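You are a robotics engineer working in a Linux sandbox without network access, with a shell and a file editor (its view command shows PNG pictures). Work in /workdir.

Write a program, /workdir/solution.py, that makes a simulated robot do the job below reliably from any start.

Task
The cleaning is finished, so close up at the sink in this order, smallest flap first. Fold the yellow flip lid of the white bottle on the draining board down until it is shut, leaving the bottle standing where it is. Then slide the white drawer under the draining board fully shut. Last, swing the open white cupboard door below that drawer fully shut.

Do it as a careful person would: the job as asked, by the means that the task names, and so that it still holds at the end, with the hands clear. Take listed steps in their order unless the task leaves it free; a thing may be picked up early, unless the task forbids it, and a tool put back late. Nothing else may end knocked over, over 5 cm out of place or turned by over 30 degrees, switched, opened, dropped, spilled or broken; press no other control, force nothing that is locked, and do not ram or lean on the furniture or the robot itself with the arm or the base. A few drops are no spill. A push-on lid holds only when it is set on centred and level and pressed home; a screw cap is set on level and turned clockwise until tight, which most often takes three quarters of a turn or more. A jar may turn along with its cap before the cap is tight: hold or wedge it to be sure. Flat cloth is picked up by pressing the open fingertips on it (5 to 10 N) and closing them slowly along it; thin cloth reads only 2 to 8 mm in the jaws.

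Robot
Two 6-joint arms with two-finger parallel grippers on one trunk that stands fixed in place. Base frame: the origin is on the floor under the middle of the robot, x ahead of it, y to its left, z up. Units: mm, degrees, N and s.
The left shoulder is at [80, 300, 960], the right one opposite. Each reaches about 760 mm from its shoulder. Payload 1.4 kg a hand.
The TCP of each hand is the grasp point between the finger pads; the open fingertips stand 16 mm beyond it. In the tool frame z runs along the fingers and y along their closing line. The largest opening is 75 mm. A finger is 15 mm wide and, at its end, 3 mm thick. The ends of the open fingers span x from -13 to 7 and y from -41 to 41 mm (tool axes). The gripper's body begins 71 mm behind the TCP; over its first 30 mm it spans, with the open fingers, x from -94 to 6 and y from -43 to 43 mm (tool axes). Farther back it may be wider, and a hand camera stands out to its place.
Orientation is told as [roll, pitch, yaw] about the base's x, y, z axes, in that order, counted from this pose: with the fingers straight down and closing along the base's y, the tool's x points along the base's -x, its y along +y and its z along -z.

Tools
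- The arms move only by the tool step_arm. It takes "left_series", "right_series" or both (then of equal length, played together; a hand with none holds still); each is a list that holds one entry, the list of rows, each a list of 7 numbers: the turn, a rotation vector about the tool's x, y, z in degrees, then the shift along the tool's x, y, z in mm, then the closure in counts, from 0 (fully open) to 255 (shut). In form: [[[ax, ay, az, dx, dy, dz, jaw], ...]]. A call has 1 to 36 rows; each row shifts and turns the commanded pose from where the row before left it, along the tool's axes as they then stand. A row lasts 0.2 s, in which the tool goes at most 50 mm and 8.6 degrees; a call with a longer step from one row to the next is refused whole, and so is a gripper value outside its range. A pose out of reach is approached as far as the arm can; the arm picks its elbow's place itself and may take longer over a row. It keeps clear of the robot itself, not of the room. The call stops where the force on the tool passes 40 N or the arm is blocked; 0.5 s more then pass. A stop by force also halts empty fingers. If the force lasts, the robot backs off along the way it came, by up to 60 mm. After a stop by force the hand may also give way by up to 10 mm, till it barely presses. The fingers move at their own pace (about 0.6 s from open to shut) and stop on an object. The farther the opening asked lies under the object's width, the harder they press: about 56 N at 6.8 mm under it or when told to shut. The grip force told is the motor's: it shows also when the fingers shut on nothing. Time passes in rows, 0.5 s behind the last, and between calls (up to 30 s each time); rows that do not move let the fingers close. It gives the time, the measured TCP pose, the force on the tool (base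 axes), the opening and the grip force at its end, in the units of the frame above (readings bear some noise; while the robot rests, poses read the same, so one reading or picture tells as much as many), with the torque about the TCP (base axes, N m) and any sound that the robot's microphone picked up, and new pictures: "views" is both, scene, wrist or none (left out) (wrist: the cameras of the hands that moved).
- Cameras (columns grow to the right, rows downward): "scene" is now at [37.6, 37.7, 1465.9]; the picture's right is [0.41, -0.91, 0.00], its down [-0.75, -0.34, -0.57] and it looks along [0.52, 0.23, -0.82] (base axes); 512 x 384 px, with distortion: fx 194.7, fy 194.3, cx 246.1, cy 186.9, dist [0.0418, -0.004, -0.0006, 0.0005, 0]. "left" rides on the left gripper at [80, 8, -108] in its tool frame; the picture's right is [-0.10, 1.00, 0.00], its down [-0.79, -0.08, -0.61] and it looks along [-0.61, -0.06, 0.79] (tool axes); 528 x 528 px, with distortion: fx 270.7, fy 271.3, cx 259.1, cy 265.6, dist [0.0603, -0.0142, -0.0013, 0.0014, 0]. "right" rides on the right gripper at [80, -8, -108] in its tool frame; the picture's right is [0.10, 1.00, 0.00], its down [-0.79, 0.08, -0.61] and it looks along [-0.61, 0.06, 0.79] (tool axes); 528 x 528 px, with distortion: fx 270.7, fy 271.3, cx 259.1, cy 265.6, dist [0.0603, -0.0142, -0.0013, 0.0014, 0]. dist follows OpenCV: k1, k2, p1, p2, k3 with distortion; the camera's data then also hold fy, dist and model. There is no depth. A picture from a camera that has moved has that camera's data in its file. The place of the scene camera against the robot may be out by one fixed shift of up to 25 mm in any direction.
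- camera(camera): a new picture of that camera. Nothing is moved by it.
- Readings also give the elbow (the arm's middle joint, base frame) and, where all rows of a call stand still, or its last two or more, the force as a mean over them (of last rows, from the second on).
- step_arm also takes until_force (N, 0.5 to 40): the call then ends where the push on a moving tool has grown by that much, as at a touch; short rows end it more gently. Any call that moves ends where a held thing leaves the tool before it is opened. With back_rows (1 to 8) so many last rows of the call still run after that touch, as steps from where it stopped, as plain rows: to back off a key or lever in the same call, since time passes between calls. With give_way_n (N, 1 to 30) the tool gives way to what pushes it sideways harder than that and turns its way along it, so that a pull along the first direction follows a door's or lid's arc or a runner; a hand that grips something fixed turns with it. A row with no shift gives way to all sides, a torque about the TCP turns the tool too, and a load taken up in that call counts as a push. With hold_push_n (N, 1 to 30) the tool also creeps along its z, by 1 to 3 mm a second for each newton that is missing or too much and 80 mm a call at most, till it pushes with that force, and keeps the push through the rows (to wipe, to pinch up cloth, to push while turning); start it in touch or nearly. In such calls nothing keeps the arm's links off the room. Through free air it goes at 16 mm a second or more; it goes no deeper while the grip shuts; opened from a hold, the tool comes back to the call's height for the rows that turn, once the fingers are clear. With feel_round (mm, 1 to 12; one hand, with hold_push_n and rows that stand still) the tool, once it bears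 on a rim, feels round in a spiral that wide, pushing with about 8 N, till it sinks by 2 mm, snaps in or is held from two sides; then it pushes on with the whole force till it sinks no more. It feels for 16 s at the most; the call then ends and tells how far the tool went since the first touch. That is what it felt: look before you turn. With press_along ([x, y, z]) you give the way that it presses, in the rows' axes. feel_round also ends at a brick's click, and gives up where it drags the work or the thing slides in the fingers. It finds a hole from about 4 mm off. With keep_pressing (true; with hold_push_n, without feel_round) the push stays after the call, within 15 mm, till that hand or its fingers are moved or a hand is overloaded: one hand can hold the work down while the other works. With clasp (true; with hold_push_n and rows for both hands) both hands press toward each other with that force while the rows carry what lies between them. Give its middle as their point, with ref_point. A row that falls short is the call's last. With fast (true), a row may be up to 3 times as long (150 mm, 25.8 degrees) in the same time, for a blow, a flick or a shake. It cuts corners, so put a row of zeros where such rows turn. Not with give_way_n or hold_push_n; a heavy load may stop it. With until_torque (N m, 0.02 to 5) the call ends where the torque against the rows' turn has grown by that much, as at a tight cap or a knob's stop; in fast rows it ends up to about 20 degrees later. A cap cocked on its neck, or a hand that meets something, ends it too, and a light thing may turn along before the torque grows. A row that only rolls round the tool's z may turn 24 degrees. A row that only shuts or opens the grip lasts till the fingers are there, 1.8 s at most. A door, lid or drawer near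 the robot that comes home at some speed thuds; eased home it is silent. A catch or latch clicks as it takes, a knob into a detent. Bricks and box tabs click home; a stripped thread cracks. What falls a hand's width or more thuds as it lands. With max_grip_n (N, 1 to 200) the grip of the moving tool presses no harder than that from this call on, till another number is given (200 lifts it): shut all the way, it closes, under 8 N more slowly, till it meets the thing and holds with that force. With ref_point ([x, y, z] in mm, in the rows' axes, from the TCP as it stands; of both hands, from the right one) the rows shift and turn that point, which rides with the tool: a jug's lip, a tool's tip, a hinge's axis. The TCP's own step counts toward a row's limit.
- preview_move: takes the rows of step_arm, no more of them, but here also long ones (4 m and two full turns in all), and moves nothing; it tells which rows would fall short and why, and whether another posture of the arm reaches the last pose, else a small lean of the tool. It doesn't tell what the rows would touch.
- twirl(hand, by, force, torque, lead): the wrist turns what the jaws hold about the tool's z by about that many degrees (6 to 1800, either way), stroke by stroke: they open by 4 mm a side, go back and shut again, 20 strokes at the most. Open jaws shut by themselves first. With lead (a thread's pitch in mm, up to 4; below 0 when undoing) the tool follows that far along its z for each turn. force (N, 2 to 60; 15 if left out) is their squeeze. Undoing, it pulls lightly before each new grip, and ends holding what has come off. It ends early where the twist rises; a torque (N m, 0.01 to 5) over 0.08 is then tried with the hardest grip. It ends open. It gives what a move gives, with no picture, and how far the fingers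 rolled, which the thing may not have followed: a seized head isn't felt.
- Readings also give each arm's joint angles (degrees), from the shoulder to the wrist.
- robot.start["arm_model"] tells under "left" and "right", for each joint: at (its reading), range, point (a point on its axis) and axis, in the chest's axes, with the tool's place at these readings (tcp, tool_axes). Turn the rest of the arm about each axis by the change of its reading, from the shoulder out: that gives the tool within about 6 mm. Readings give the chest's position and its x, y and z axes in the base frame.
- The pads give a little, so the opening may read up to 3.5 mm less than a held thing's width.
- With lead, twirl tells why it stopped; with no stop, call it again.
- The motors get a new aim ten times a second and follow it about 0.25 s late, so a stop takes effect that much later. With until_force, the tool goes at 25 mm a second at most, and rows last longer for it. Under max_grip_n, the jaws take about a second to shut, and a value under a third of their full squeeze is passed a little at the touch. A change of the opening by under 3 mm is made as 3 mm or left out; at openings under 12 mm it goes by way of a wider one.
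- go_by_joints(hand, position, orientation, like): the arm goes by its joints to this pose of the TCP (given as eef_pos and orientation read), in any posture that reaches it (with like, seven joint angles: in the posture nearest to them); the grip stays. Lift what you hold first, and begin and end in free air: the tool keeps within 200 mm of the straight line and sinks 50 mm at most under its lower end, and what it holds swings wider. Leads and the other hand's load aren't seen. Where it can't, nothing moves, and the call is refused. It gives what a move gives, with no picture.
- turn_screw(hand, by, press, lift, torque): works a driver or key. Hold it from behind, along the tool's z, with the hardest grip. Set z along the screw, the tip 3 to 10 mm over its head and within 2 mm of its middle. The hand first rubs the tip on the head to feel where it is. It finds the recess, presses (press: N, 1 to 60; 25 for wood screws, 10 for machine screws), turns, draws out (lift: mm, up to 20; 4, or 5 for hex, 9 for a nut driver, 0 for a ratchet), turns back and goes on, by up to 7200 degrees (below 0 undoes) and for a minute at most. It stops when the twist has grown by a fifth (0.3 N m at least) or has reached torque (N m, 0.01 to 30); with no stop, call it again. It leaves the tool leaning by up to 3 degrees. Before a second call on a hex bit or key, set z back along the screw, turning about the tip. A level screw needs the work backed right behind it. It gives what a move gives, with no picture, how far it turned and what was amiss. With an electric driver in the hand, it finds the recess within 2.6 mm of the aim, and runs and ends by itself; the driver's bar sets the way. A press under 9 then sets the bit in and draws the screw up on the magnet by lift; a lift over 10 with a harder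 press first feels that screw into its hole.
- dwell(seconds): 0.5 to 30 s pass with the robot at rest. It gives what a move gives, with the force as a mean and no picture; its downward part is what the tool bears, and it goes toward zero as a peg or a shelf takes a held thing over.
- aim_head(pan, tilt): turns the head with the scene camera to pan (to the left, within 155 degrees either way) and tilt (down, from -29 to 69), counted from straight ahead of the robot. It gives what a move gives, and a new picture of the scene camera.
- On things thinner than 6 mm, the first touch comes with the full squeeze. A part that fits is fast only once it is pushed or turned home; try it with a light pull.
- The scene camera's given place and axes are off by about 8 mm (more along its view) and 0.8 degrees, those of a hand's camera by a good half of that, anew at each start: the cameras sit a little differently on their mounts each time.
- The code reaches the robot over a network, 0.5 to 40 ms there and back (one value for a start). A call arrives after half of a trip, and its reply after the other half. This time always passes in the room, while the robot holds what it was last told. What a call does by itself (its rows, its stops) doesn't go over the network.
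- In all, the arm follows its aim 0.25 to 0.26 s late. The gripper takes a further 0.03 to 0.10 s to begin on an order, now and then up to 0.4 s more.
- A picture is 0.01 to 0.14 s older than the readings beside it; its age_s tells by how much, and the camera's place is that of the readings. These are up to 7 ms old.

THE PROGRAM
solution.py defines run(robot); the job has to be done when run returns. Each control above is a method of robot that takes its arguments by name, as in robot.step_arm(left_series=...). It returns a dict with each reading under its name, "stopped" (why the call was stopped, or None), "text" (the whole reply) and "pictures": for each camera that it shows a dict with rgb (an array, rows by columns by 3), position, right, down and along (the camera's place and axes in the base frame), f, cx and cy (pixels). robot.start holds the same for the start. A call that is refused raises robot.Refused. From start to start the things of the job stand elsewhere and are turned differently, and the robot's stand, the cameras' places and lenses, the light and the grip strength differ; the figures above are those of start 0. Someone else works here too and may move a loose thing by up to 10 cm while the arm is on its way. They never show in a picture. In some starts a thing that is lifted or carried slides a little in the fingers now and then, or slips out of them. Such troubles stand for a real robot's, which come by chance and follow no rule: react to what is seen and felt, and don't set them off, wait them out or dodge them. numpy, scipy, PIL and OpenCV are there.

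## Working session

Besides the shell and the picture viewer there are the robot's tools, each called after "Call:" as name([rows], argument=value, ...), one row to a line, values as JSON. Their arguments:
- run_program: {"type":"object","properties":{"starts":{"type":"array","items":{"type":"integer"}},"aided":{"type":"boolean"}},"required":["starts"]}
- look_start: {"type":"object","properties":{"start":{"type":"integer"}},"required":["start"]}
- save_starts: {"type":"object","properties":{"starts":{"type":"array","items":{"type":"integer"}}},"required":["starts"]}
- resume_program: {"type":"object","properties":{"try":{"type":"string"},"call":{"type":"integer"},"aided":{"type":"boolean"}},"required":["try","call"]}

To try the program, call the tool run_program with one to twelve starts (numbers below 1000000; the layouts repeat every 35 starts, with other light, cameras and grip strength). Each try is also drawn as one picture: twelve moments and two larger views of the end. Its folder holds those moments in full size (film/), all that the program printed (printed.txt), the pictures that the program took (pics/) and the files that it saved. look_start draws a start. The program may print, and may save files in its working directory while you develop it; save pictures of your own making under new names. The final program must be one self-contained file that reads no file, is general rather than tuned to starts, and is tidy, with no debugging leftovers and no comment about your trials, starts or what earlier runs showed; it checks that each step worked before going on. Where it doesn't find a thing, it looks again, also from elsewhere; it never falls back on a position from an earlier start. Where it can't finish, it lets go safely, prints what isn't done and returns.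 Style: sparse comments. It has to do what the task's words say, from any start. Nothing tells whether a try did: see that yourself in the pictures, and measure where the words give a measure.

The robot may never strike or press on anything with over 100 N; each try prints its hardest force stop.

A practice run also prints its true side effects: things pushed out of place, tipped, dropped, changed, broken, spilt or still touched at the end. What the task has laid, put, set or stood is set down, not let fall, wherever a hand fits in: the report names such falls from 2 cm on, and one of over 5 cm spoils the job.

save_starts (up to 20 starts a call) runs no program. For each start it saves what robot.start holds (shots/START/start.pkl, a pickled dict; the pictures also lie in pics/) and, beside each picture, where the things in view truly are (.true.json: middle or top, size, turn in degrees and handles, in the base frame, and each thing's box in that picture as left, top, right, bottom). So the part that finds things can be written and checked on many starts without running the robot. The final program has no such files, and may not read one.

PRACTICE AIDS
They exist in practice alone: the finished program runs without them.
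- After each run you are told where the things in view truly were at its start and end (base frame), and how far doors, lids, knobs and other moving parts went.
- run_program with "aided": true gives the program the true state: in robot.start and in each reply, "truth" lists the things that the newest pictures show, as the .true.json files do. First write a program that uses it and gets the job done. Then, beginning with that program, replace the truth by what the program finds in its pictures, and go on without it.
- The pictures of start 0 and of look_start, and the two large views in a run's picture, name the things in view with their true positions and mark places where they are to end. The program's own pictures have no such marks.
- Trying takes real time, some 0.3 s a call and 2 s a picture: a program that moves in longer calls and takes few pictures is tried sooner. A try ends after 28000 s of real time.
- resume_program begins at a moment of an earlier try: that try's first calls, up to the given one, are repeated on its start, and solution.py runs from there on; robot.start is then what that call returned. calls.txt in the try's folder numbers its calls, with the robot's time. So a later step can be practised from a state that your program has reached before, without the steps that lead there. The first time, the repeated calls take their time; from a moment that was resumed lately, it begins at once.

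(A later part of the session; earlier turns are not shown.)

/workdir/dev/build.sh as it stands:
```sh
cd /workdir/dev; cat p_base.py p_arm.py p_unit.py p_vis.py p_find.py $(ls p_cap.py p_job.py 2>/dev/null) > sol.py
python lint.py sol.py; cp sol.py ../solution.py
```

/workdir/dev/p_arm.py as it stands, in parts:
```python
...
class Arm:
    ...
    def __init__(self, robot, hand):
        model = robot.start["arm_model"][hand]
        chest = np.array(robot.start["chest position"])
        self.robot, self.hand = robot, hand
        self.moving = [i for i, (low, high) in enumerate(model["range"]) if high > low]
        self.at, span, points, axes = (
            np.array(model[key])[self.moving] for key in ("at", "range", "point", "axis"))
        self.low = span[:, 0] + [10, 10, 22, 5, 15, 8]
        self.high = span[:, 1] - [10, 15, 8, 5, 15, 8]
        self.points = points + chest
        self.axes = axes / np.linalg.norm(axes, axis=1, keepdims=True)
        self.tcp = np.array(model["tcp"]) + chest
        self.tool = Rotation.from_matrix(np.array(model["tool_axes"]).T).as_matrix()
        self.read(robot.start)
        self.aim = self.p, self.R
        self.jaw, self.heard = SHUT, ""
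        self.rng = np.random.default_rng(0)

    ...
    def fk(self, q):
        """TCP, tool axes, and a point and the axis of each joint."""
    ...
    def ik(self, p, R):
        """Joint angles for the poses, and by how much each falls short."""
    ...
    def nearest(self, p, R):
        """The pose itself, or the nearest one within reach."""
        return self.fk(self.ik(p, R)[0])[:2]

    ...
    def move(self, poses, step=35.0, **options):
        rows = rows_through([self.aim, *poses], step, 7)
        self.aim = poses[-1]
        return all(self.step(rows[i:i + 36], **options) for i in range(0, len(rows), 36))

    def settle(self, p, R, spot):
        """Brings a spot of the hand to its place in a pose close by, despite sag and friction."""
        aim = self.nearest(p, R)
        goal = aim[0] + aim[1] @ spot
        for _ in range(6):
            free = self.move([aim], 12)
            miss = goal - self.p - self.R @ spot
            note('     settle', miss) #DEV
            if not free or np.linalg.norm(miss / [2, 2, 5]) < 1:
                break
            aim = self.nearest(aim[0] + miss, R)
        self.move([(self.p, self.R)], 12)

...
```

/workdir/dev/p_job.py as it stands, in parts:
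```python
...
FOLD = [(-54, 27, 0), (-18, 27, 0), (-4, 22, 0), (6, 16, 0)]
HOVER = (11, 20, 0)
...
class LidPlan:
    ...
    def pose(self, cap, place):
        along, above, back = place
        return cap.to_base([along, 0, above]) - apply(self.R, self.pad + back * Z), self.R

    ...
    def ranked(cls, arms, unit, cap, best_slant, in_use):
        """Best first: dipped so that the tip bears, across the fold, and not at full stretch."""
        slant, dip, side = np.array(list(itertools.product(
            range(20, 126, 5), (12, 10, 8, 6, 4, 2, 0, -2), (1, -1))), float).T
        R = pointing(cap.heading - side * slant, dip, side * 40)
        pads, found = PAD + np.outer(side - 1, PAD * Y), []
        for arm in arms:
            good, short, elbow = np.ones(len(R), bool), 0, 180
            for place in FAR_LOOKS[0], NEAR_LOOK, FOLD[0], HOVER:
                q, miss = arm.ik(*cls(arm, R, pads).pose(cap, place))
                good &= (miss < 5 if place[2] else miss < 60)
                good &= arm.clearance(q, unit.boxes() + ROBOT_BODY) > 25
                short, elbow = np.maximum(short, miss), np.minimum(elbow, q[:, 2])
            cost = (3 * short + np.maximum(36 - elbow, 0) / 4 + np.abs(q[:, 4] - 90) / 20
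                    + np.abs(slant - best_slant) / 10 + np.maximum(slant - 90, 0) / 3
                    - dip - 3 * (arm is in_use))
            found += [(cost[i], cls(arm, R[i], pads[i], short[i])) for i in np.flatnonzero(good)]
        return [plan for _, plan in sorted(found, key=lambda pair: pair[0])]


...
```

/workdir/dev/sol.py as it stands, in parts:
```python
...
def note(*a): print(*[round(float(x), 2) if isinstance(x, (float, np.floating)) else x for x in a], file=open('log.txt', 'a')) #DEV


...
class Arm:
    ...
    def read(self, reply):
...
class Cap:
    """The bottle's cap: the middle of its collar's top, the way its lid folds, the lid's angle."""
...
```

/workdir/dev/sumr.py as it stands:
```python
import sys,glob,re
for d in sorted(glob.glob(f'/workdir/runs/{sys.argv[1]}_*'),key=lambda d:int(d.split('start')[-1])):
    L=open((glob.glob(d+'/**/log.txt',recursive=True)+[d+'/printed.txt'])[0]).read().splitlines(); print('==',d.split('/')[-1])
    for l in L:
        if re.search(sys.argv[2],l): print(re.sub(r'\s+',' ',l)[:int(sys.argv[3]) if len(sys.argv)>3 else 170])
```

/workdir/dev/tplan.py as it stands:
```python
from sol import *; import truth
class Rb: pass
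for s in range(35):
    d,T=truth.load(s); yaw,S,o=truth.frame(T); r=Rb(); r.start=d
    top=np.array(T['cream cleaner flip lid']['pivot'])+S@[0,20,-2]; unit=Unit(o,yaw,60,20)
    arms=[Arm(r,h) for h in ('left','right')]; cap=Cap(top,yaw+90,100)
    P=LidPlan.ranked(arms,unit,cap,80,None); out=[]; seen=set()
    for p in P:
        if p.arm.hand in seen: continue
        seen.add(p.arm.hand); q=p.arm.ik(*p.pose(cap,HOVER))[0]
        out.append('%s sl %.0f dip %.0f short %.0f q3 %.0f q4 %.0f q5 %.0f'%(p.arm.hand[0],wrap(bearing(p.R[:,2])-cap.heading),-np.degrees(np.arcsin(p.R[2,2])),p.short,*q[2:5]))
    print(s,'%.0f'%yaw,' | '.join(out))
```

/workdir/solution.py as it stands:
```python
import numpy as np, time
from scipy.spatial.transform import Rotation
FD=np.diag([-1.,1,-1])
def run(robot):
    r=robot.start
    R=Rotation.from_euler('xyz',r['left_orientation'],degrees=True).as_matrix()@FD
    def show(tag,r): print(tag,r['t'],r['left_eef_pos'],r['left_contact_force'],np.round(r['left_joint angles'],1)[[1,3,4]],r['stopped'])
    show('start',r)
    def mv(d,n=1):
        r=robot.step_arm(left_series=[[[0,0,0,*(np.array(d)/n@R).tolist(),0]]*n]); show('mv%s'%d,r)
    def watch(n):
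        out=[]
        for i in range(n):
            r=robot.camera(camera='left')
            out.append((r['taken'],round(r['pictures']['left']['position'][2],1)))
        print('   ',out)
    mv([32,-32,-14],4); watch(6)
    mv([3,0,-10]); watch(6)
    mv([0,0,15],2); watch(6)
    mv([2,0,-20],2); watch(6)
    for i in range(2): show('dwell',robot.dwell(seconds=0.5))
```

Call:
resume_program(try="027_start1012", call=12)

```text
start 1012: the program ran to its end; ended at 30 s after 30 calls; force stops 1, the hardest at 40 N; side effects: none; picture: runs/029_start1012/film.png
truly, at the start (base frame, mm): cream cleaner flip lid middle [745.0, 173.0, 1085.0], turned to 100.0 degrees (shut 0.0, open 150.0); sink drawer middle [630.0, 113.0, 734.0], slid to 60.0 (shut 0.0, open 334.0); sink left door middle [468.0, 121.0, 390.0], turned to 20.0 degrees (shut 0.0, open 95.0); cream cleaner middle [745.0, 200.0, 962.0], turned -180.0 degrees; dish brush middle [695.0, 12.0, 724.0], turned -180.0 degrees; sink middle door middle [537.0, -293.0, 467.0], turned to 0.0 degrees (shut 0.0, open 95.0)
truly, at the end (base frame, mm): cream cleaner flip lid middle [745.0, 173.0, 1085.0], turned to 100.0 degrees (shut 0.0, open 150.0); sink drawer middle [630.0, 113.0, 734.0], slid to 60.0 (shut 0.0, open 334.0); sink left door middle [468.0, 121.0, 390.0], turned to 20.0 degrees (shut 0.0, open 95.0); cream cleaner middle [745.0, 200.0, 962.0], turned -180.0 degrees; bike cleaner trigger middle [894.0, 131.0, 1096.0], turned to -0.0 degrees (shut 0.0, open 22.0); chain oil middle [910.0, -5.0, 970.0], turned -100.0 degrees; bike cleaner middle [924.0, 126.0, 1001.0], turned -100.0 degrees; chain oil button middle [910.0, -5.0, 1095.0], slid to -0.0 (shut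 0.0, open 4.0); glass cleaner trigger middle [874.0, 256.0, 1016.0], turned to -0.0 degrees (shut 0.0, open 22.0); glass cleaner middle [904.0, 251.0, 961.0], turned -100.0 degrees; dish brush middle [695.0, 12.0, 724.0], turned -180.0 degrees; steel pot lid middle [900.0, 475.0, 911.0], turned -180.0 degrees
truly, parts that move: cream cleaner flip lid turns from 0 (shut) to 150 (open) degrees: 100 at the start, 100 to 100 on the way, 100 at the end; sink drawer slides from 0 (shut) to 334 (open) mm: 60 at the start, 60 to 60 on the way, 60 at the end; sink left door turns from 0 (shut) to 95 (open) degrees: 20 at the start, 20 to 20 on the way, 20 at the end; sink middle door turns from 0 (shut) to 95 (open) degrees: 0 at the start, 0 to 0 on the way, 0 at the end; bike cleaner trigger turns from 0 (shut) to 22 (open) degrees: -0 at the start, -0 to -0 on the way, -0 at the end; glass cleaner trigger turns from 0 (shut) to 22 (open) degrees: -0 at the start, -0 to -0 on the way, -0 at the end; chain oil button slides from 0 (shut) to 4 (open) mm: -0 at the start, -0 to -0 on the way, -0 at the end
start 23.3 [678.5, 109.8, 1103.8] [-8.8, 2.8, -3.2] [39.9 58.4  4.6] None
mv[32, -32, -14] 24.7 [711.9, 80.0, 1097.9] [-13.5, 7.3, -4.5] [56.7 30.2 15.3] None
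    [('', np.float64(1062.6)), ('', np.float64(1062.9)), ('', np.float64(1063.4)), ('', np.float64(1063.7)), ('', np.float64(1064.0)), ('', np.float64(1064.3))]
mv[3, 0, -10] 25.4 [713.8, 78.9, 1066.1] [-10.8, 6.3, -4.6] [58.  32.5 15.1] None
    [('', np.float64(1038.8)), ('', np.float64(1039.0)), ('', np.float64(1039.1)), ('', np.float64(1039.3)), ('', np.float64(1039.6)), ('', np.float64(1039.8))]
mv[0, 0, 15] 26.8 [716.8, 78.8, 1047.9] [-2.6, 1.2, -2.7] [63.9 22.4 22.6] stopped in row 2 (left hand): the force on the tool passed its limit at 40 N (the readings are from after the stop); the commanded pose is now the measured one
    [('', np.float64(1028.5)), ('', np.float64(1028.8)), ('', np.float64(1028.9)), ('', np.float64(1029.2)), ('', np.float64(1029.9)), ('', np.float64(1030.2))]
mv[2, 0, -20] 27.7 [717.5, 77.9, 1011.6] [14.1, -7.4, 2.1] [62.2 32.7 16.2] None
    [('', np.float64(997.1)), ('', np.float64(997.1)), ('', np.float64(997.0)), ('', np.float64(997.0)), ('', np.float64(996.9)), ('', np.float64(996.9))]
dwell 28.8 [718.2, 77.9, 1018.3] [12.1, -5.8, 1.3] [61.8 32.8 15.5] None
dwell 29.8 [718.1, 77.9, 1018.4] [11.9, -6.2, 0.7] [61.8 32.8 15.5] None
```

```bash
cd /workdir; python - <<'E'
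s=open('solution.py').read()
s=s.replace("r=robot.camera(camera='left')","time.sleep(0.08); r=robot.camera(camera='left')").replace("out.append((r['taken'],round(r['pictures']['left']['position'][2],1)))","out.append(round(float(r['pictures']['left']['position'][2]),1))")
s=s[:s.index("    mv([32")]+'''    mv([32,-32,-14],4); watch(16); show('dwell',robot.dwell(seconds=0.5))
    mv([3,0,-10]); watch(16); show('dwell',robot.dwell(seconds=0.5))
    mv([0,0,15],2); watch(16); show('dwell',robot.dwell(seconds=0.5))
'''
open('solution.py','w').write(s)
E
```

```text
(no output)
```

Call:
resume_program(try="027_start1012", call=12)

```text
start 1012: the program ran to its end; ended at 34 s after 54 calls; force stops 0; side effects: none; picture: runs/030_start1012/film.png
truly, at the start (base frame, mm): cream cleaner flip lid middle [745.0, 173.0, 1085.0], turned to 100.0 degrees (shut 0.0, open 150.0); sink drawer middle [630.0, 113.0, 734.0], slid to 60.0 (shut 0.0, open 334.0); sink left door middle [468.0, 121.0, 390.0], turned to 20.0 degrees (shut 0.0, open 95.0); cream cleaner middle [745.0, 200.0, 962.0], turned -180.0 degrees; dish brush middle [695.0, 12.0, 724.0], turned -180.0 degrees; sink middle door middle [537.0, -293.0, 467.0], turned to 0.0 degrees (shut 0.0, open 95.0)
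truly, at the end (base frame, mm): cream cleaner flip lid middle [745.0, 173.0, 1085.0], turned to 100.0 degrees (shut 0.0, open 150.0); sink drawer middle [630.0, 113.0, 734.0], slid to 60.0 (shut 0.0, open 334.0); sink left door middle [468.0, 121.0, 390.0], turned to 20.0 degrees (shut 0.0, open 95.0); cream cleaner middle [745.0, 200.0, 962.0], turned -180.0 degrees; bike cleaner trigger middle [894.0, 131.0, 1096.0], turned to -0.0 degrees (shut 0.0, open 22.0); chain oil middle [910.0, -5.0, 970.0], turned -100.0 degrees; bike cleaner middle [924.0, 126.0, 1001.0], turned -100.0 degrees; glass cleaner trigger middle [874.0, 256.0, 1016.0], turned to -0.0 degrees (shut 0.0, open 22.0); chain oil button middle [910.0, -5.0, 1095.0], slid to -0.0 (shut 0.0, open 4.0); glass cleaner middle [904.0, 251.0, 961.0], turned -100.0 degrees; dish brush middle [695.0, 12.0, 724.0], turned -180.0 degrees; steel pot lid middle [900.0, 475.0, 911.0], turned -180.0 degrees
truly, parts that move: cream cleaner flip lid turns from 0 (shut) to 150 (open) degrees: 100 at the start, 100 to 100 on the way, 100 at the end; sink drawer slides from 0 (shut) to 334 (open) mm: 60 at the start, 60 to 60 on the way, 60 at the end; sink left door turns from 0 (shut) to 95 (open) degrees: 20 at the start, 20 to 20 on the way, 20 at the end; sink middle door turns from 0 (shut) to 95 (open) degrees: 0 at the start, 0 to 0 on the way, 0 at the end; bike cleaner trigger turns from 0 (shut) to 22 (open) degrees: -0 at the start, -0 to -0 on the way, -0 at the end; glass cleaner trigger turns from 0 (shut) to 22 (open) degrees: -0 at the start, -0 to -0 on the way, -0 at the end; chain oil button slides from 0 (shut) to 4 (open) mm: -0 at the start, -0 to -0 on the way, -0 at the end
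start 23.3 [678.5, 109.8, 1103.8] [-8.8, 2.8, -3.2] [39.9 58.4  4.6] None
mv[32, -32, -14] 24.7 [711.9, 80.0, 1097.9] [-13.5, 7.3, -4.5] [56.7 30.2 15.3] None
    [1065.5, 1067.9, 1068.7, 1066.6, 1062.1, 1056.4, 1053.7, 1053.0, 1053.4, 1053.8, 1053.9, 1053.7, 1053.7, 1053.7, 1053.7, 1053.7]
dwell 27.1 [713.1, 78.8, 1088.8] [-8.6, 5.4, -3.3] [58.  29.  16.4] None
mv[3, 0, -10] 27.8 [716.9, 77.2, 1066.5] [12.2, -5.7, 1.9] [59.3 30.4 15.1] None
    [1037.2, 1037.1, 1037.1, 1037.1, 1037.1, 1037.1, 1037.1, 1037.1, 1037.1, 1037.1, 1037.1, 1037.1, 1037.1, 1037.1, 1037.1, 1037.1]
dwell 30.3 [717.0, 77.2, 1065.6] [9.2, -4.2, 1.9] [59.3 30.5 15.1] None
mv[0, 0, 15] 31.2 [715.3, 78.4, 1035.5] [-28.2, 14.5, -13.9] [64.8 22.1 24. ] None
    [1018.2, 1018.4, 1018.4, 1018.5, 1018.5, 1018.5, 1018.5, 1018.5, 1018.5, 1018.5, 1018.5, 1018.5, 1018.5, 1018.5, 1018.5, 1018.5]
dwell 33.7 [714.7, 78.7, 1032.0] [-25.3, 12.5, -12.2] [65.  22.1 24.4] None
```

```bash
cd /workdir/dev; python - <<'E'
s=open('p_arm.py').read()
s=s.replace("""            note('     settle', miss) #DEV""","""            note('     settle', miss, 'model', self.fk(self.q)[0] - self.p, 'aim q', self.ik(*aim)[0][1:4], 'q', self.q[1:4], 'F', self.force) #DEV""")
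open('p_arm.py','w').write(s)
E
sh build.sh
```

```text
(no output)
```

Call:
run_program(starts=[1012,1004], aided=true)

```text
start 1012: the program ran to its end; ended at 195 s after 120 calls; force stops 2, the hardest at 40 N; side effects: none; picture: runs/031_start1012/film.png
truly, at the start (base frame, mm): cream cleaner flip lid middle [745.0, 173.0, 1085.0], turned to 100.0 degrees (shut 0.0, open 150.0); sink drawer middle [630.0, 113.0, 734.0], slid to 60.0 (shut 0.0, open 334.0); sink left door middle [468.0, 121.0, 390.0], turned to 20.0 degrees (shut 0.0, open 95.0); cream cleaner middle [745.0, 200.0, 962.0], turned -180.0 degrees; dish brush middle [695.0, 12.0, 724.0], turned -180.0 degrees; sink middle door middle [537.0, -293.0, 467.0], turned to 0.0 degrees (shut 0.0, open 95.0)
truly, at the end (base frame, mm): cream cleaner flip lid middle [745.0, 200.0, 1069.0], turned to -0.0 degrees (shut 0.0, open 150.0); sink drawer middle [690.0, 113.0, 734.0], slid to 0.0 (shut 0.0, open 334.0); sink left door middle [537.0, 112.0, 390.0], turned to 0.0 degrees (shut 0.0, open 95.0)
truly, parts that move: cream cleaner flip lid turns from 0 (shut) to 150 (open) degrees: 100 at the start, -0 to 100 on the way, -0 at the end; sink drawer slides from 0 (shut) to 334 (open) mm: 60 at the start, -0 to 60 on the way, 0 at the end; sink left door turns from 0 (shut) to 95 (open) degrees: 20 at the start, 0 to 20 on the way, 0 at the end; sink middle door turns from 0 (shut) to 95 (open) degrees: 0 at the start, 0 to 0 on the way, 0 at the end; bike cleaner trigger turns from 0 (shut) to 22 (open) degrees: -0 at the start, -0 to -0 on the way, -0 at the end; glass cleaner trigger turns from 0 (shut) to 22 (open) degrees: -0 at the start, -0 to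 -0 on the way, -0 at the end; chain oil button slides from 0 (shut) to 4 (open) mm: -0 at the start, -0 to -0 on the way, -0 at the end
Setback: the finger could not be brought behind the lid
The lid, the drawer and the door are shut.

start 1004: the program ran to its end; ended at 114 s after 54 calls; force stops 0; side effects: none; picture: runs/031_start1004/film.png
truly, at the start (base frame, mm): cream cleaner flip lid middle [776.0, -171.0, 1085.0], turned to 100.0 degrees (shut 0.0, open 150.0); sink drawer middle [737.0, -154.0, 734.0], slid to 60.0 (shut 0.0, open 334.0); sink left door middle [629.0, -33.0, 390.0], turned to 20.0 degrees (shut 0.0, open 95.0); dish brush middle [712.0, -270.0, 724.0], turned 135.0 degrees; sink middle door middle [385.0, -375.0, 467.0], turned to 0.0 degrees (shut 0.0, open 95.0); cream cleaner middle [795.0, -152.0, 962.0], turned 135.0 degrees
truly, at the end (base frame, mm): cream cleaner flip lid middle [796.0, -152.0, 1069.0], turned to -0.0 degrees (shut 0.0, open 150.0); sink drawer middle [779.0, -196.0, 734.0], slid to 0.0 (shut 0.0, open 334.0); sink left door middle [671.0, -89.0, 390.0], turned to 0.0 degrees (shut 0.0, open 95.0); tap spout middle [465.0, -784.0, 1055.0], turned to 0.0 degrees (shut -65.0, open 15.0)
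truly, parts that move: cream cleaner flip lid turns from 0 (shut) to 150 (open) degrees: 100 at the start, -0 to 100 on the way, -0 at the end; sink drawer slides from 0 (shut) to 334 (open) mm: 60 at the start, -0 to 60 on the way, 0 at the end; sink left door turns from 0 (shut) to 95 (open) degrees: 20 at the start, 0 to 20 on the way, 0 at the end; sink middle door turns from 0 (shut) to 95 (open) degrees: 0 at the start, 0 to 0 on the way, 0 at the end; tap spout turns from -65 (shut) to 15 (open) degrees: 0 at the start, 0 to 0 on the way, 0 at the end; bike cleaner trigger turns from 0 (shut) to 22 (open) degrees: -0 at the start, -0 to -0 on the way, -0 at the end; chain oil button slides from 0 (shut) to 4 (open) mm: -0 at the start, -0 to -0 on the way, -0 at the end; glass cleaner trigger turns from 0 (shut) to 22 (open) degrees: -0 at the start, -0 to -0 on the way, -0 at the end
The lid, the drawer and the door are shut.
```

```bash
cd /workdir; python dev/sumr.py 031 'settle|plan|step|lift|Setback' 150 | sed 's/; the commanded.*//'
```

```text
== 031_start1004
plan right slant -50.0 dip 2.0 0.0
plan right slant -50.0 dip 6.0 0.0
 settle [ 2.3 -1.2 -5.3] model [-0.2 -0.6 0.5] aim q [ 44.7 66.2 -14.8] q [ 43.9 66.8 -15. ] F [-9.1 -0.5 -2.2]
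 settle [ 0.2 -0.2 2.6] model [ 0.2 -0.2 0.2] aim q [ 45.5 66.1 -15.4] q [ 44.8 66.5 -15. ] F [-6.9 0. -1.3]
 settle [-0.8 1.8 3.5] model [ 0. -0.4 -0.5] aim q [65.7 28.6 1.9] q [66.7 26.8 3.5] F [13.6 2.5 1.4]
 settle [-0.4 0.2 1.1] model [ 0.1 -0.6 0.6] aim q [65.7 27.9 2.7] q [66.4 27.1 3. ] F [6.2 1.3 0.3]
lift 30 [11.2 0.5 25.3] [-2.2 -1.3 16.2]
lift 45 [ 9.8 1.3 35. ] [-3.5 -1.7 25.7]
 step 7 stopped in row 7 (right hand): the arm was blocked
 step 4 stopped in row 4 (left hand): the force on the tool changed by as much as was asked
== 031_start1012
plan left slant -80.0 dip 12.0 0.0
plan left slant -90.0 dip 12.0 0.0
 settle [ 3.6 0. -9.3] model [0. 0.1 0.2] aim q [55.9 31.8 15.4] q [54.3 33.5 14. ] F [-14.3 4.9 -5.1]
 settle [-0.4 0.4 12.8] model [-0.2 -0.4 0.5] aim q [56.4 33. 13.6] q [55.8 34. 14.1] F [-13.3 5.1 -4.6]
 settle [ 0.6 -0.3 -11.9] model [ 0.1 -0.1 -0. ] aim q [58.7 25.6 18.7] q [56.4 28.9 16.6] F [-13.9 4.6 -5.4]
 settle [-5.1 1.7 20.3] model [-0.1 -0.4 -0.3] aim q [56.5 32.5 14. ] q [58. 31.4 15. ] F [13.4 -7.2 1.6]
 settle [ 3.2 -1.8 -15. ] model [ 0. -0.4 -0.2] aim q [57.1 26.7 19.2] q [55.9 28.7 17.8] F [-11.8 4.5 -4. ]
 settle [-2.8 0.5 13.3] model [0.2 0.5 0.1] aim q [56.3 31.8 15. ] q [57. 31.9 15.1] F [14.3 -5.8 2.5]
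 settle [ 2. -1.1 -4.3] model [ 0.2 -0.6 -0.3] aim q [58.8 25.4 18.8] q [57.4 27.7 17.3] F [-12.2 6.5 -4.3]
 settle [-0.1 -0.9 -7.5] model [ 0.1 0.1 -0.4] aim q [59.4 25.3 18.3] q [58.3 25.9 17.4] F [-11.6 4.7 -2.4]
 settle [-5. 2.5 37.5] model [ 0.1 -0.1 0.2] aim q [57.8 30.2 15.1] q [60.3 28.9 16.7] F [14.3 -5.9 1.9]
 settle [ 7.6 -4.6 -21.4] model [0.1 0.3 0.1] aim q [56.8 24.7 20.3] q [55.7 27.2 19.1] F [-11.8 4.5 -4.9]
 settle [ 1.9 -0.9 -8. ] model [ 0.2 0.1 -0.2] aim q [59.1 24.7 18.9] q [57.6 26.6 18. ] F [-0.7 -0.4 -0.4]
 settle [-3. 3.4 27.7] model [ 0.1 -0. 0.5] aim q [59.3 26.1 17.7] q [59.3 29.1 16.8] F [14. -6.5 2.4]
 settle [ 1.1 -1. -3.3] model [-0. 0.7 -0.3] aim q [59.4 24.7 18.7] q [58.1 26.7 17.6] F [-8.8 3.8 -1.3]
 step 2 stopped in row 2 (left hand): the force on the tool passed its limit at 40 N (the readings are from after the stop)
lift 30 [-50.5 7.1 -2.3] [ -4. 1.3 -15.6]
 step 7 stopped in row 7 (left hand): the force on the tool passed its limit at 40 N (the readings are from after the stop)
lift 45 [-50.7 9.5 10.8] [-6.7 1.5 -2.9]
lift 60 [-49.9 13.9 43.5] [-10.4 2.2 29.2]
Setback: the finger could not be brought behind the lid
plan left slant -80.0 dip 12.0 0.0
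plan left slant -90.0 dip 12.0 0.0
 settle [ 2.6 0.6 -9.8] model [0.1 0.6 0.2] aim q [55.4 32.7 14.9] q [54. 34.2 13.3] F [-14.7 5.2 -5.8]
 settle [-2.3 1. 16.7] model [ 0.2 -0.1 -0.1] aim q [54.8 36.1 12. ] q [55.6 35.7 12.3] F [13.1 -6.5 3.8]
 settle [ 1.4 -1.1 -15.3] model [-0. 0.7 -0.1] aim q [56.3 29.3 17.4] q [55.9 29.1 16.8] F [-13.2 5.6 -4.5]
 settle [-2.8 1.1 18.9] model [-0. -0.1 -0.8] aim q [54.5 36.5 12. ] q [56. 35.2 12.9] F [14.3 -6.7 3. ]
 settle [ 3.3 -2. -15.3] model [ 0.2 0.3 -0.3] aim q [56. 29.1 17.9] q [55. 30.6 16.5] F [-12.8 5.5 -5.3]
 settle [-2.4 1. 11.3] model [ 0. -0.1 0.4] aim q [55.5 33.6 13.9] q [56.4 32.8 14.4] F [ 8.8 -3.6 2.7]
 settle [ 3.6 -1.7 -19.5] model [ 0.1 -0.1 -0.1] aim q [58.4 26.3 18.3] q [56.9 26.4 17.5] F [-11.3 5.5 -2.9]
 settle [-6.3 2.2 41.6] model [-0.1 -0.4 -0.6] aim q [57.3 33.1 12.7] q [60. 30.7 15.2] F [13.9 -6.4 3.1]
 settle [ 7.4 -2.7 -26.6] model [0.3 0.5 0. ] aim q [57.1 24.7 20.2] q [56.1 25.8 19.4] F [-10.7 4.7 -4.2]
 settle [-0.7 1. 2.1] model [ 0.1 -0.1 0.6] aim q [58.5 27.6 16.9] q [58. 27.7 17. ] F [ 6.7 -3.2 2.4]
 settle [-1.7 4. 7.1] model [-0.4 -0.6 0.4] aim q [45.2 52.2 5.1] q [46.5 50.5 6.6] F [10.8 -4. 3.9]
 settle [-0.7 -1.1 1.8] model [-0.2 -0.1 0.4] aim q [44.6 51.7 6.2] q [45.9 50.5 7. ] F [-1.5 0.1 -2.6]
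 settle [-2.6 -0.4 6.1] model [-0.1 0. 1.1] aim q [44.4 53.8 4.3] q [45.3 53. 4.7] F [15.2 -3.8 2.6]
 settle [-0.5 0.7 5.9] model [0.1 0.5 0.5] aim q [43.8 53.4 5.3] q [45. 53.1 5.5] F [ 1.5 0.5 -2.2]
 settle [-0. 0.4 1.4] model [-0.1 0.1 0.3] aim q [43.9 52. 6.7] q [44.9 52.3 6.4] F [ 0.9 0.9 -3.2]
lift 30 [13. -0. 46.5] [-0.3 0.4 36.4]
 step 4 stopped in row 4 (left hand): the force on the tool changed by as much as was asked
```

```bash
cd /workdir/dev; cat > ed.py <<'E'
def sub(f, pairs):
    s=open(f).read()
    for a,b in pairs:
        assert s.count(a)==1,(f,a,s.count(a))
        s=s.replace(a,b)
    open(f,'w').write(s)
E
python - <<'E'
from ed import sub
sub('p_arm.py',[('[10, 10, 22, 5, 15, 8]','[10, 10, 26, 5, 15, 8]'),
('''        goal = aim[0] + aim[1] @ spot
        for _ in range(6):
            free = self.move([aim], 12)
            miss = goal - self.p - self.R @ spot
''','''        goal, miss, gain = aim[0] + aim[1] @ spot, np.zeros(3), 1.0
        for _ in range(6):
            free = self.move([aim], 12)
            last, miss = miss, goal - self.p - self.R @ spot
'''),
('''            aim = self.nearest(aim[0] + miss, R)
''','''            if miss @ last < 0:
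                gain = max(gain / 2, 0.4)
            aim = self.nearest(aim[0] + gain * miss, R)
''')])
E
sh build.sh
```

```text
(no output)
```

Call:
run_program(starts=[1012,94], aided=true)

```text
start 1012: the program ran to its end; ended at 150 s after 92 calls; force stops 0; side effects: none; picture: runs/032_start1012/film.png
truly, at the start (base frame, mm): cream cleaner flip lid middle [745.0, 173.0, 1085.0], turned to 100.0 degrees (shut 0.0, open 150.0); sink drawer middle [630.0, 113.0, 734.0], slid to 60.0 (shut 0.0, open 334.0); sink left door middle [468.0, 121.0, 390.0], turned to 20.0 degrees (shut 0.0, open 95.0); cream cleaner middle [745.0, 200.0, 962.0], turned -180.0 degrees; dish brush middle [695.0, 12.0, 724.0], turned -180.0 degrees; sink middle door middle [537.0, -293.0, 467.0], turned to 0.0 degrees (shut 0.0, open 95.0)
truly, at the end (base frame, mm): cream cleaner flip lid middle [745.0, 200.0, 1069.0], turned to -0.0 degrees (shut 0.0, open 150.0); sink drawer middle [690.0, 113.0, 734.0], slid to 0.0 (shut 0.0, open 334.0); sink left door middle [537.0, 112.0, 390.0], turned to 0.0 degrees (shut 0.0, open 95.0)
truly, parts that move: cream cleaner flip lid turns from 0 (shut) to 150 (open) degrees: 100 at the start, -0 to 100 on the way, -0 at the end; sink drawer slides from 0 (shut) to 334 (open) mm: 60 at the start, -0 to 60 on the way, 0 at the end; sink left door turns from 0 (shut) to 95 (open) degrees: 20 at the start, 0 to 20 on the way, 0 at the end; sink middle door turns from 0 (shut) to 95 (open) degrees: 0 at the start, 0 to 0 on the way, 0 at the end; bike cleaner trigger turns from 0 (shut) to 22 (open) degrees: -0 at the start, -0 to -0 on the way, -0 at the end; glass cleaner trigger turns from 0 (shut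) to 22 (open) degrees: -0 at the start, -0 to -0 on the way, -0 at the end; chain oil button slides from 0 (shut) to 4 (open) mm: -0 at the start, -0 to -0 on the way, -0 at the end
The lid, the drawer and the door are shut.

start 94: the program ran to its end; ended at 168 s after 99 calls; force stops 0; side effects: none; picture: runs/032_start94/film.png
truly, at the start (base frame, mm): cream cleaner flip lid middle [776.0, -171.0, 1085.0], turned to 100.0 degrees (shut 0.0, open 150.0); sink drawer middle [737.0, -154.0, 734.0], slid to 60.0 (shut 0.0, open 334.0); sink left door middle [629.0, -33.0, 390.0], turned to 20.0 degrees (shut 0.0, open 95.0); dish brush middle [712.0, -270.0, 724.0], turned 135.0 degrees; sink middle door middle [385.0, -375.0, 467.0], turned to 0.0 degrees (shut 0.0, open 95.0); cream cleaner middle [795.0, -152.0, 962.0], turned 135.0 degrees
truly, at the end (base frame, mm): cream cleaner flip lid middle [796.0, -152.0, 1069.0], turned to -0.0 degrees (shut 0.0, open 150.0); sink drawer middle [779.0, -196.0, 734.0], slid to -0.0 (shut 0.0, open 334.0); sink left door middle [671.0, -89.0, 390.0], turned to 0.0 degrees (shut 0.0, open 95.0); tap spout middle [465.0, -784.0, 1055.0], turned to 0.0 degrees (shut -65.0, open 15.0)
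truly, parts that move: cream cleaner flip lid turns from 0 (shut) to 150 (open) degrees: 100 at the start, -0 to 100 on the way, -0 at the end; sink drawer slides from 0 (shut) to 334 (open) mm: 60 at the start, -0 to 60 on the way, -0 at the end; sink left door turns from 0 (shut) to 95 (open) degrees: 20 at the start, 0 to 20 on the way, 0 at the end; sink middle door turns from 0 (shut) to 95 (open) degrees: 0 at the start, 0 to 0 on the way, 0 at the end; tap spout turns from -65 (shut) to 15 (open) degrees: 0 at the start, 0 to 0 on the way, 0 at the end; bike cleaner trigger turns from 0 (shut) to 22 (open) degrees: -0 at the start, -0 to -0 on the way, -0 at the end; chain oil button slides from 0 (shut) to 4 (open) mm: -0 at the start, -0 to -0 on the way, -0 at the end; glass cleaner trigger turns from 0 (shut) to 22 (open) degrees: -0 at the start, -0 to -0 on the way, -0 at the end
The lid, the drawer and the door are shut.
```

```bash
cd /workdir; python dev/sumr.py 032 'settle|plan|step|lift|Setback|press' 150 | sed 's/; the commanded.*//; s/model \[[^]]*\] //'
```

```text
== 032_start94
plan right slant -55.0 dip -2.0 2.2
plan right slant -50.0 dip 4.0 0.14
 settle [ 2.8 -1.7 -5.6] aim q [ 45.9 66. -17.8] q [ 45. 66.7 -17.9] F [-9. -0.8 -1. ]
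 settle [-0.8 -0.8 2.1] aim q [ 46.8 65.7 -18.4] q [ 46.2 65.9 -17.9] F [-7.9 -0.3 -1. ]
 settle [-0.7 2.7 4.9] aim q [65.9 30. -1.8] q [66.5 29. -0.4] F [-7.5 -0.6 -0.8]
 settle [-0.1 -1.4 -1.8] aim q [66.2 28.4 -0.5] q [66.8 27.6 -0.1] F [10.3 2.5 -0.4]
press 8 [13.4 0.4 13.1]
press 12 [14.8 0.5 14.6]
press 16 [14.7 1.8 15.4]
 step 25 stopped in row 16 (right hand): the arm was blocked (hand on something outside)
press 20 [14. -0.8 13.9]
 settle [-1.3 0.4 7. ] aim q [66.9 28.3 -1.1] q [67.5 28.4 -1.5] F [-5. -1.6 0.1]
 settle [-0.8 1.3 4.6] aim q [66.2 28.3 -0.4] q [67.4 27.7 -0.2] F [-5.7 -1.6 -2.6]
 settle [0.6 0.4 1.7] aim q [65.7 28.3 0.1] q [67.2 27.1 0.8] F [-7.5 -1.9 -2.7]
 step 25 stopped in row 13 (right hand): the arm was blocked (hand on something outside)
press 24 [ 3.3 5.6 16.6]
 settle [-0.1 1.2 0.7] aim q [67.6 28.3 -2.7] q [67.9 27.3 -1.4] F [-4.6 -1. -0.5]
 settle [-1.9 -1.5 4.6] aim q [67.1 28.3 -1.4] q [67.5 29.3 -3.5] F [-6.9 -1.2 -1.4]
 settle [ 0.3 -0.8 4.2] aim q [66. 29.2 -1. ] q [66.5 30.5 -3.1] F [-7.4 -1.3 -3. ]
 settle [-0.1 -2.2 -4.1] aim q [67. 28.3 -1.3] q [67.3 27.6 -1.4] F [12.6 4.1 0.9]
 settle [ 0.3 -1. 4.6] aim q [66.3 30.4 -2.6] q [66.4 30.5 -2.8] F [-1.4 -0.1 0.1]
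 settle [-0. -0.6 1.5] aim q [66.5 29.6 -2. ] q [66.7 29.4 -2.2] F [11.4 3.8 0.6]
 step 27 stopped in row 12 (right hand): the arm was blocked (hand on something outside)
press 28 click [19.4 -0. 15.5]
lift 30 [16.9 1. 28.3] [-2.6 -1.2 13. ]
lift 45 [14.5 3.3 45.8] [-5.7 -1.2 30.2]
== 032_start1012
plan left slant -100.0 dip 12.0 0.0
plan left slant -90.0 dip 12.0 0.0
 settle [ 3.4 -0.4 -13.2] aim q [56. 31.4 15.6] q [54.2 33.2 13.9] F [-8.5 2.7 -3.3]
 settle [-2. 0.8 14.2] aim q [55.6 35.5 12. ] q [55.6 35.4 12.3] F [ 4.5 -3.3 1.5]
 settle [-0.2 -0. 12.4] aim q [56.2 32.6 14.3] q [55.2 35.3 13. ] F [-6.4 1.5 -4. ]
 settle [ 0.8 -0.4 -16.5] aim q [57.3 29.1 16.7] q [56.1 29.2 15.7] F [-14. 5.6 -4.5]
 settle [-3.9 1.3 16. ] aim q [56.2 32.7 14.2] q [57.9 30.6 15.6] F [11.4 -4.5 3.4]
 settle [-0.5 -0.1 6.3] aim q [56.3 31.1 15.7] q [56.6 31.3 15.8] F [-7.2 2.6 -2.6]
 settle [ 2.5 -0.9 -15.8] aim q [57.6 28.2 16.7] q [56.5 28.3 15.8] F [-11.8 6.1 -2.6]
 settle [-4.2 1.6 27.9] aim q [57.4 31.9 13.8] q [58.4 31.6 14.3] F [12.4 -5.5 2.4]
 settle [ 0.5 -0.2 5.4] aim q [57.7 28.2 16.9] q [57.2 29.6 16.4] F [ 0.4 -0.5 -0.3]
 settle [ 1.5 -0.6 0.6] aim q [57.5 28.2 17.1] q [57.1 28.9 16.7] F [-5.1 2. -2.6]
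 settle [ 0.5 -0.9 -0. ] aim q [57.6 28.2 16.4] q [57.4 28.6 16.2] F [ 6.2 -3.1 2.7]
 settle [-1.2 2.8 7.5] aim q [45.6 51.6 5.4] q [46.5 50.9 6. ] F [ 4.8 -2.4 1.6]
 settle [-0.3 -1.8 3.3] aim q [45.2 50.5 6.8] q [46. 51. 6.3] F [ 3.1 -1.8 -0.1]
 settle [ 0.8 -0.7 -1.4] aim q [45.5 49.3 7.8] q [45.8 50.2 7.2] F [-0.8 0.1 -1.9]
 settle [-1.9 -1.2 6.2] aim q [44.6 53.5 4.5] q [45.3 53.3 4.4] F [-0.9 -0.7 -1.7]
 settle [-0.7 0.2 6.1] aim q [44.3 52.5 5.7] q [45.2 53. 5.2] F [-3.7 1.2 -3.7]
 settle [ 0.1 -0.5 -1. ] aim q [44.4 51.1 7.1] q [45.1 51.6 6.6] F [-11.4 2.8 -5.2]
 settle [-1. -1.2 5.3] aim q [44.6 53.6 4.4] q [45. 53.6 4.4] F [-10.3 3.6 -3.7]
 settle [ 0. -1.4 0.3] aim q [44.5 52.4 5.6] q [44.9 52.6 5.6] F [-11.1 4.1 -4. ]
press 8 [14.7 -2.4 11.9]
press 12 [14.5 -0.8 13.6]
press 16 click [16.5 -0.4 9.8]
lift 30 [16.6 1.3 42.9] [-1.6 0. 33. ]
 step 4 stopped in row 4 (left hand): the force on the tool changed by as much as was asked
```

```bash
cd /workdir/dev; python - <<'E'
from ed import sub
sub('p_job.py',[('np.maximum(36 - elbow, 0) / 4','np.maximum(44 - elbow, 0) / 4'),
('''                    - dip - 3 * (arm is in_use))''','''                    - np.minimum(dip, 4 + dip / 2) - 3 * (arm is in_use))''')])
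s=open('tplan.py').read()
s=s.replace("q=p.arm.ik(*p.pose(cap,HOVER))[0]","q=p.arm.ik(*p.pose(cap,HOVER))[0]; e=p.arm.ik(*p.pose(cap,FOLD[0]))[0][2]").replace("q5 %.0f'%(","q5 %.0f e %.0f'%(").replace("*q[2:5])","*q[2:5],e)")
s=s.replace("cap=Cap(top,","cap=Cap(top+[0,0,float(__import__('sys').argv[1])],")
open('tplan.py','w').write(s)
E
sh build.sh; OMP_NUM_THREADS=1 python tplan.py 0 | cut -d'|' -f1 > /tmp/a & OMP_NUM_THREADS=1 python tplan.py 18 | cut -d'|' -f1 > /tmp/b; wait; paste /tmp/a /tmp/b
```

```text
0 45 l sl -95 dip 12 short 0 q3 113 q4 -8 q5 142 e 96 	0 45 l sl -95 dip 12 short 0 q3 110 q4 -4 q5 142 e 93 
1 -45 r sl -70 dip 12 short 0 q3 50 q4 11 q5 141 e 78 	1 -45 r sl -70 dip 12 short 0 q3 44 q4 16 q5 141 e 74 
2 -0 l sl -90 dip 12 short 0 q3 57 q4 -0 q5 101 e 45	2 -0 l sl -90 dip 10 short 0 q3 56 q4 -0 q5 101 e 43
3 45 l sl -80 dip 12 short 0 q3 102 q4 -8 q5 139 e 86	3 45 l sl -80 dip 12 short 0 q3 99 q4 -4 q5 139 e 83
4 45 l sl -85 dip 12 short 0 q3 77 q4 -1 q5 137 e 52	4 45 l sl -85 dip 12 short 0 q3 73 q4 3 q5 137 e 47
5 45 l sl -80 dip 12 short 0 q3 78 q4 -2 q5 137 e 57	5 45 l sl -80 dip 12 short 0 q3 75 q4 2 q5 137 e 52
6 -45 r sl -70 dip 12 short 0 q3 48 q4 12 q5 140 e 76 	6 -45 r sl -65 dip 12 short 0 q3 49 q4 11 q5 134 e 76 
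7 45 l sl -80 dip 12 short 0 q3 107 q4 -9 q5 139 e 92	7 45 l sl -80 dip 12 short 0 q3 103 q4 -5 q5 139 e 88
8 45 l sl -80 dip 12 short 0 q3 115 q4 -12 q5 133 e 103	8 45 l sl -80 dip 12 short 0 q3 112 q4 -8 q5 133 e 100
9 -0 l sl -90 dip 12 short 0 q3 64 q4 -3 q5 107 e 50	9 -0 l sl -90 dip 12 short 0 q3 60 q4 1 q5 106 e 44
10 -45 r sl -50 dip 8 short 0 q3 31 q4 6 q5 112 e 68	10 -45 r sl -50 dip 6 short 0 q3 29 q4 6 q5 112 e 67 
11 45 l sl -80 dip 12 short 0 q3 120 q4 -11 q5 137 e 108	11 45 l sl -80 dip 12 short 0 q3 117 q4 -7 q5 137 e 104
12 -0 l sl -95 dip 8 short 0 q3 52 q4 -4 q5 94 e 40	12 -0 l sl -95 dip 8 short 0 q3 47 q4 -0 q5 94 e 32
13 -0 l sl -95 dip 12 short 0 q3 63 q4 -2 q5 111 e 40 	13 -0 l sl -100 dip 12 short 0 q3 64 q4 -0 q5 105 e 43 
14 45 l sl -80 dip 12 short 0 q3 119 q4 -10 q5 139 e 106	14 45 l sl -80 dip 12 short 0 q3 116 q4 -6 q5 139 e 103
15 -0 l sl -80 dip 12 short 0 q3 67 q4 -1 q5 126 e 47 	15 -0 l sl -85 dip 12 short 0 q3 69 q4 -1 q5 120 e 51 
16 45 l sl -80 dip 12 short 0 q3 89 q4 -4 q5 140 e 70	16 45 l sl -80 dip 12 short 0 q3 85 q4 -0 q5 140 e 65
17 -0 l sl -100 dip 12 short 0 q3 64 q4 -3 q5 103 e 45 	17 -0 l sl -100 dip 10 short 0 q3 62 q4 -3 q5 103 e 43 
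18 45 l sl -80 dip 12 short 0 q3 78 q4 2 q5 145 e 52	18 45 l sl -80 dip 12 short 0 q3 74 q4 6 q5 145 e 46
19 -45 r sl -70 dip 12 short 0 q3 49 q4 11 q5 141 e 77 	19 -45 r sl -65 dip 12 short 0 q3 50 q4 11 q5 134 e 77 
20 -0 l sl -80 dip 12 short 0 q3 71 q4 -3 q5 125 e 52 	20 -0 l sl -80 dip 12 short 0 q3 67 q4 1 q5 125 e 47 
21 45 l sl -80 dip 12 short 0 q3 75 q4 -1 q5 136 e 52	21 45 l sl -80 dip 12 short 0 q3 71 q4 3 q5 136 e 47
22 45 l sl -85 dip 12 short 0 q3 90 q4 -3 q5 142 e 69	22 45 l sl -85 dip 12 short 0 q3 86 q4 1 q5 142 e 65
23 -0 r sl -80 dip 12 short 0 q3 44 q4 6 q5 105 e 58 	23 -0 r sl -80 dip 10 short 0 q3 43 q4 6 q5 105 e 56 
24 -45 r sl -55 dip 8 short 0 q3 31 q4 6 q5 112 e 66	24 -45 r sl -55 dip 6 short 0 q3 29 q4 6 q5 113 e 65
25 -0 l sl -90 dip 8 short 0 q3 54 q4 -5 q5 101 e 41	25 -0 l sl -95 dip 8 short 0 q3 54 q4 -3 q5 94 e 42
26 -0 r sl -80 dip 12 short 0 q3 69 q4 -3 q5 118 e 82 	26 -0 r sl -80 dip 12 short 0 q3 65 q4 1 q5 118 e 79 
27 -45 r sl -70 dip 12 short 0 q3 50 q4 11 q5 141 e 78 	27 -45 r sl -70 dip 12 short 0 q3 44 q4 16 q5 141 e 74 
28 -0 l sl -90 dip 12 short 0 q3 61 q4 -2 q5 101 e 49	28 -0 l sl -90 dip 12 short 0 q3 56 q4 3 q5 101 e 43
29 -0 l sl -80 dip 12 short 0 q3 70 q4 -2 q5 126 e 51 	29 -0 l sl -80 dip 12 short 0 q3 66 q4 2 q5 126 e 45 
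30 45 l sl -80 dip 12 short 0 q3 114 q4 -12 q5 133 e 102	30 45 l sl -80 dip 12 short 0 q3 111 q4 -8 q5 133 e 99
31 45 l sl -85 dip 12 short 0 q3 78 q4 -1 q5 138 e 53	31 45 l sl -85 dip 12 short 0 q3 74 q4 2 q5 138 e 48
32 -0 l sl -90 dip 10 short 0 q3 59 q4 -4 q5 106 e 43	32 -0 l sl -90 dip 8 short 0 q3 58 q4 -4 q5 106 e 42
33 45 l sl -85 dip 12 short 0 q3 78 q4 -1 q5 138 e 53	33 45 l sl -85 dip 12 short 0 q3 74 q4 2 q5 138 e 48
34 -0 l sl -90 dip 10 short 0 q3 59 q4 -4 q5 106 e 44	34 -0 l sl -90 dip 8 short 0 q3 58 q4 -4 q5 106 e 42
```

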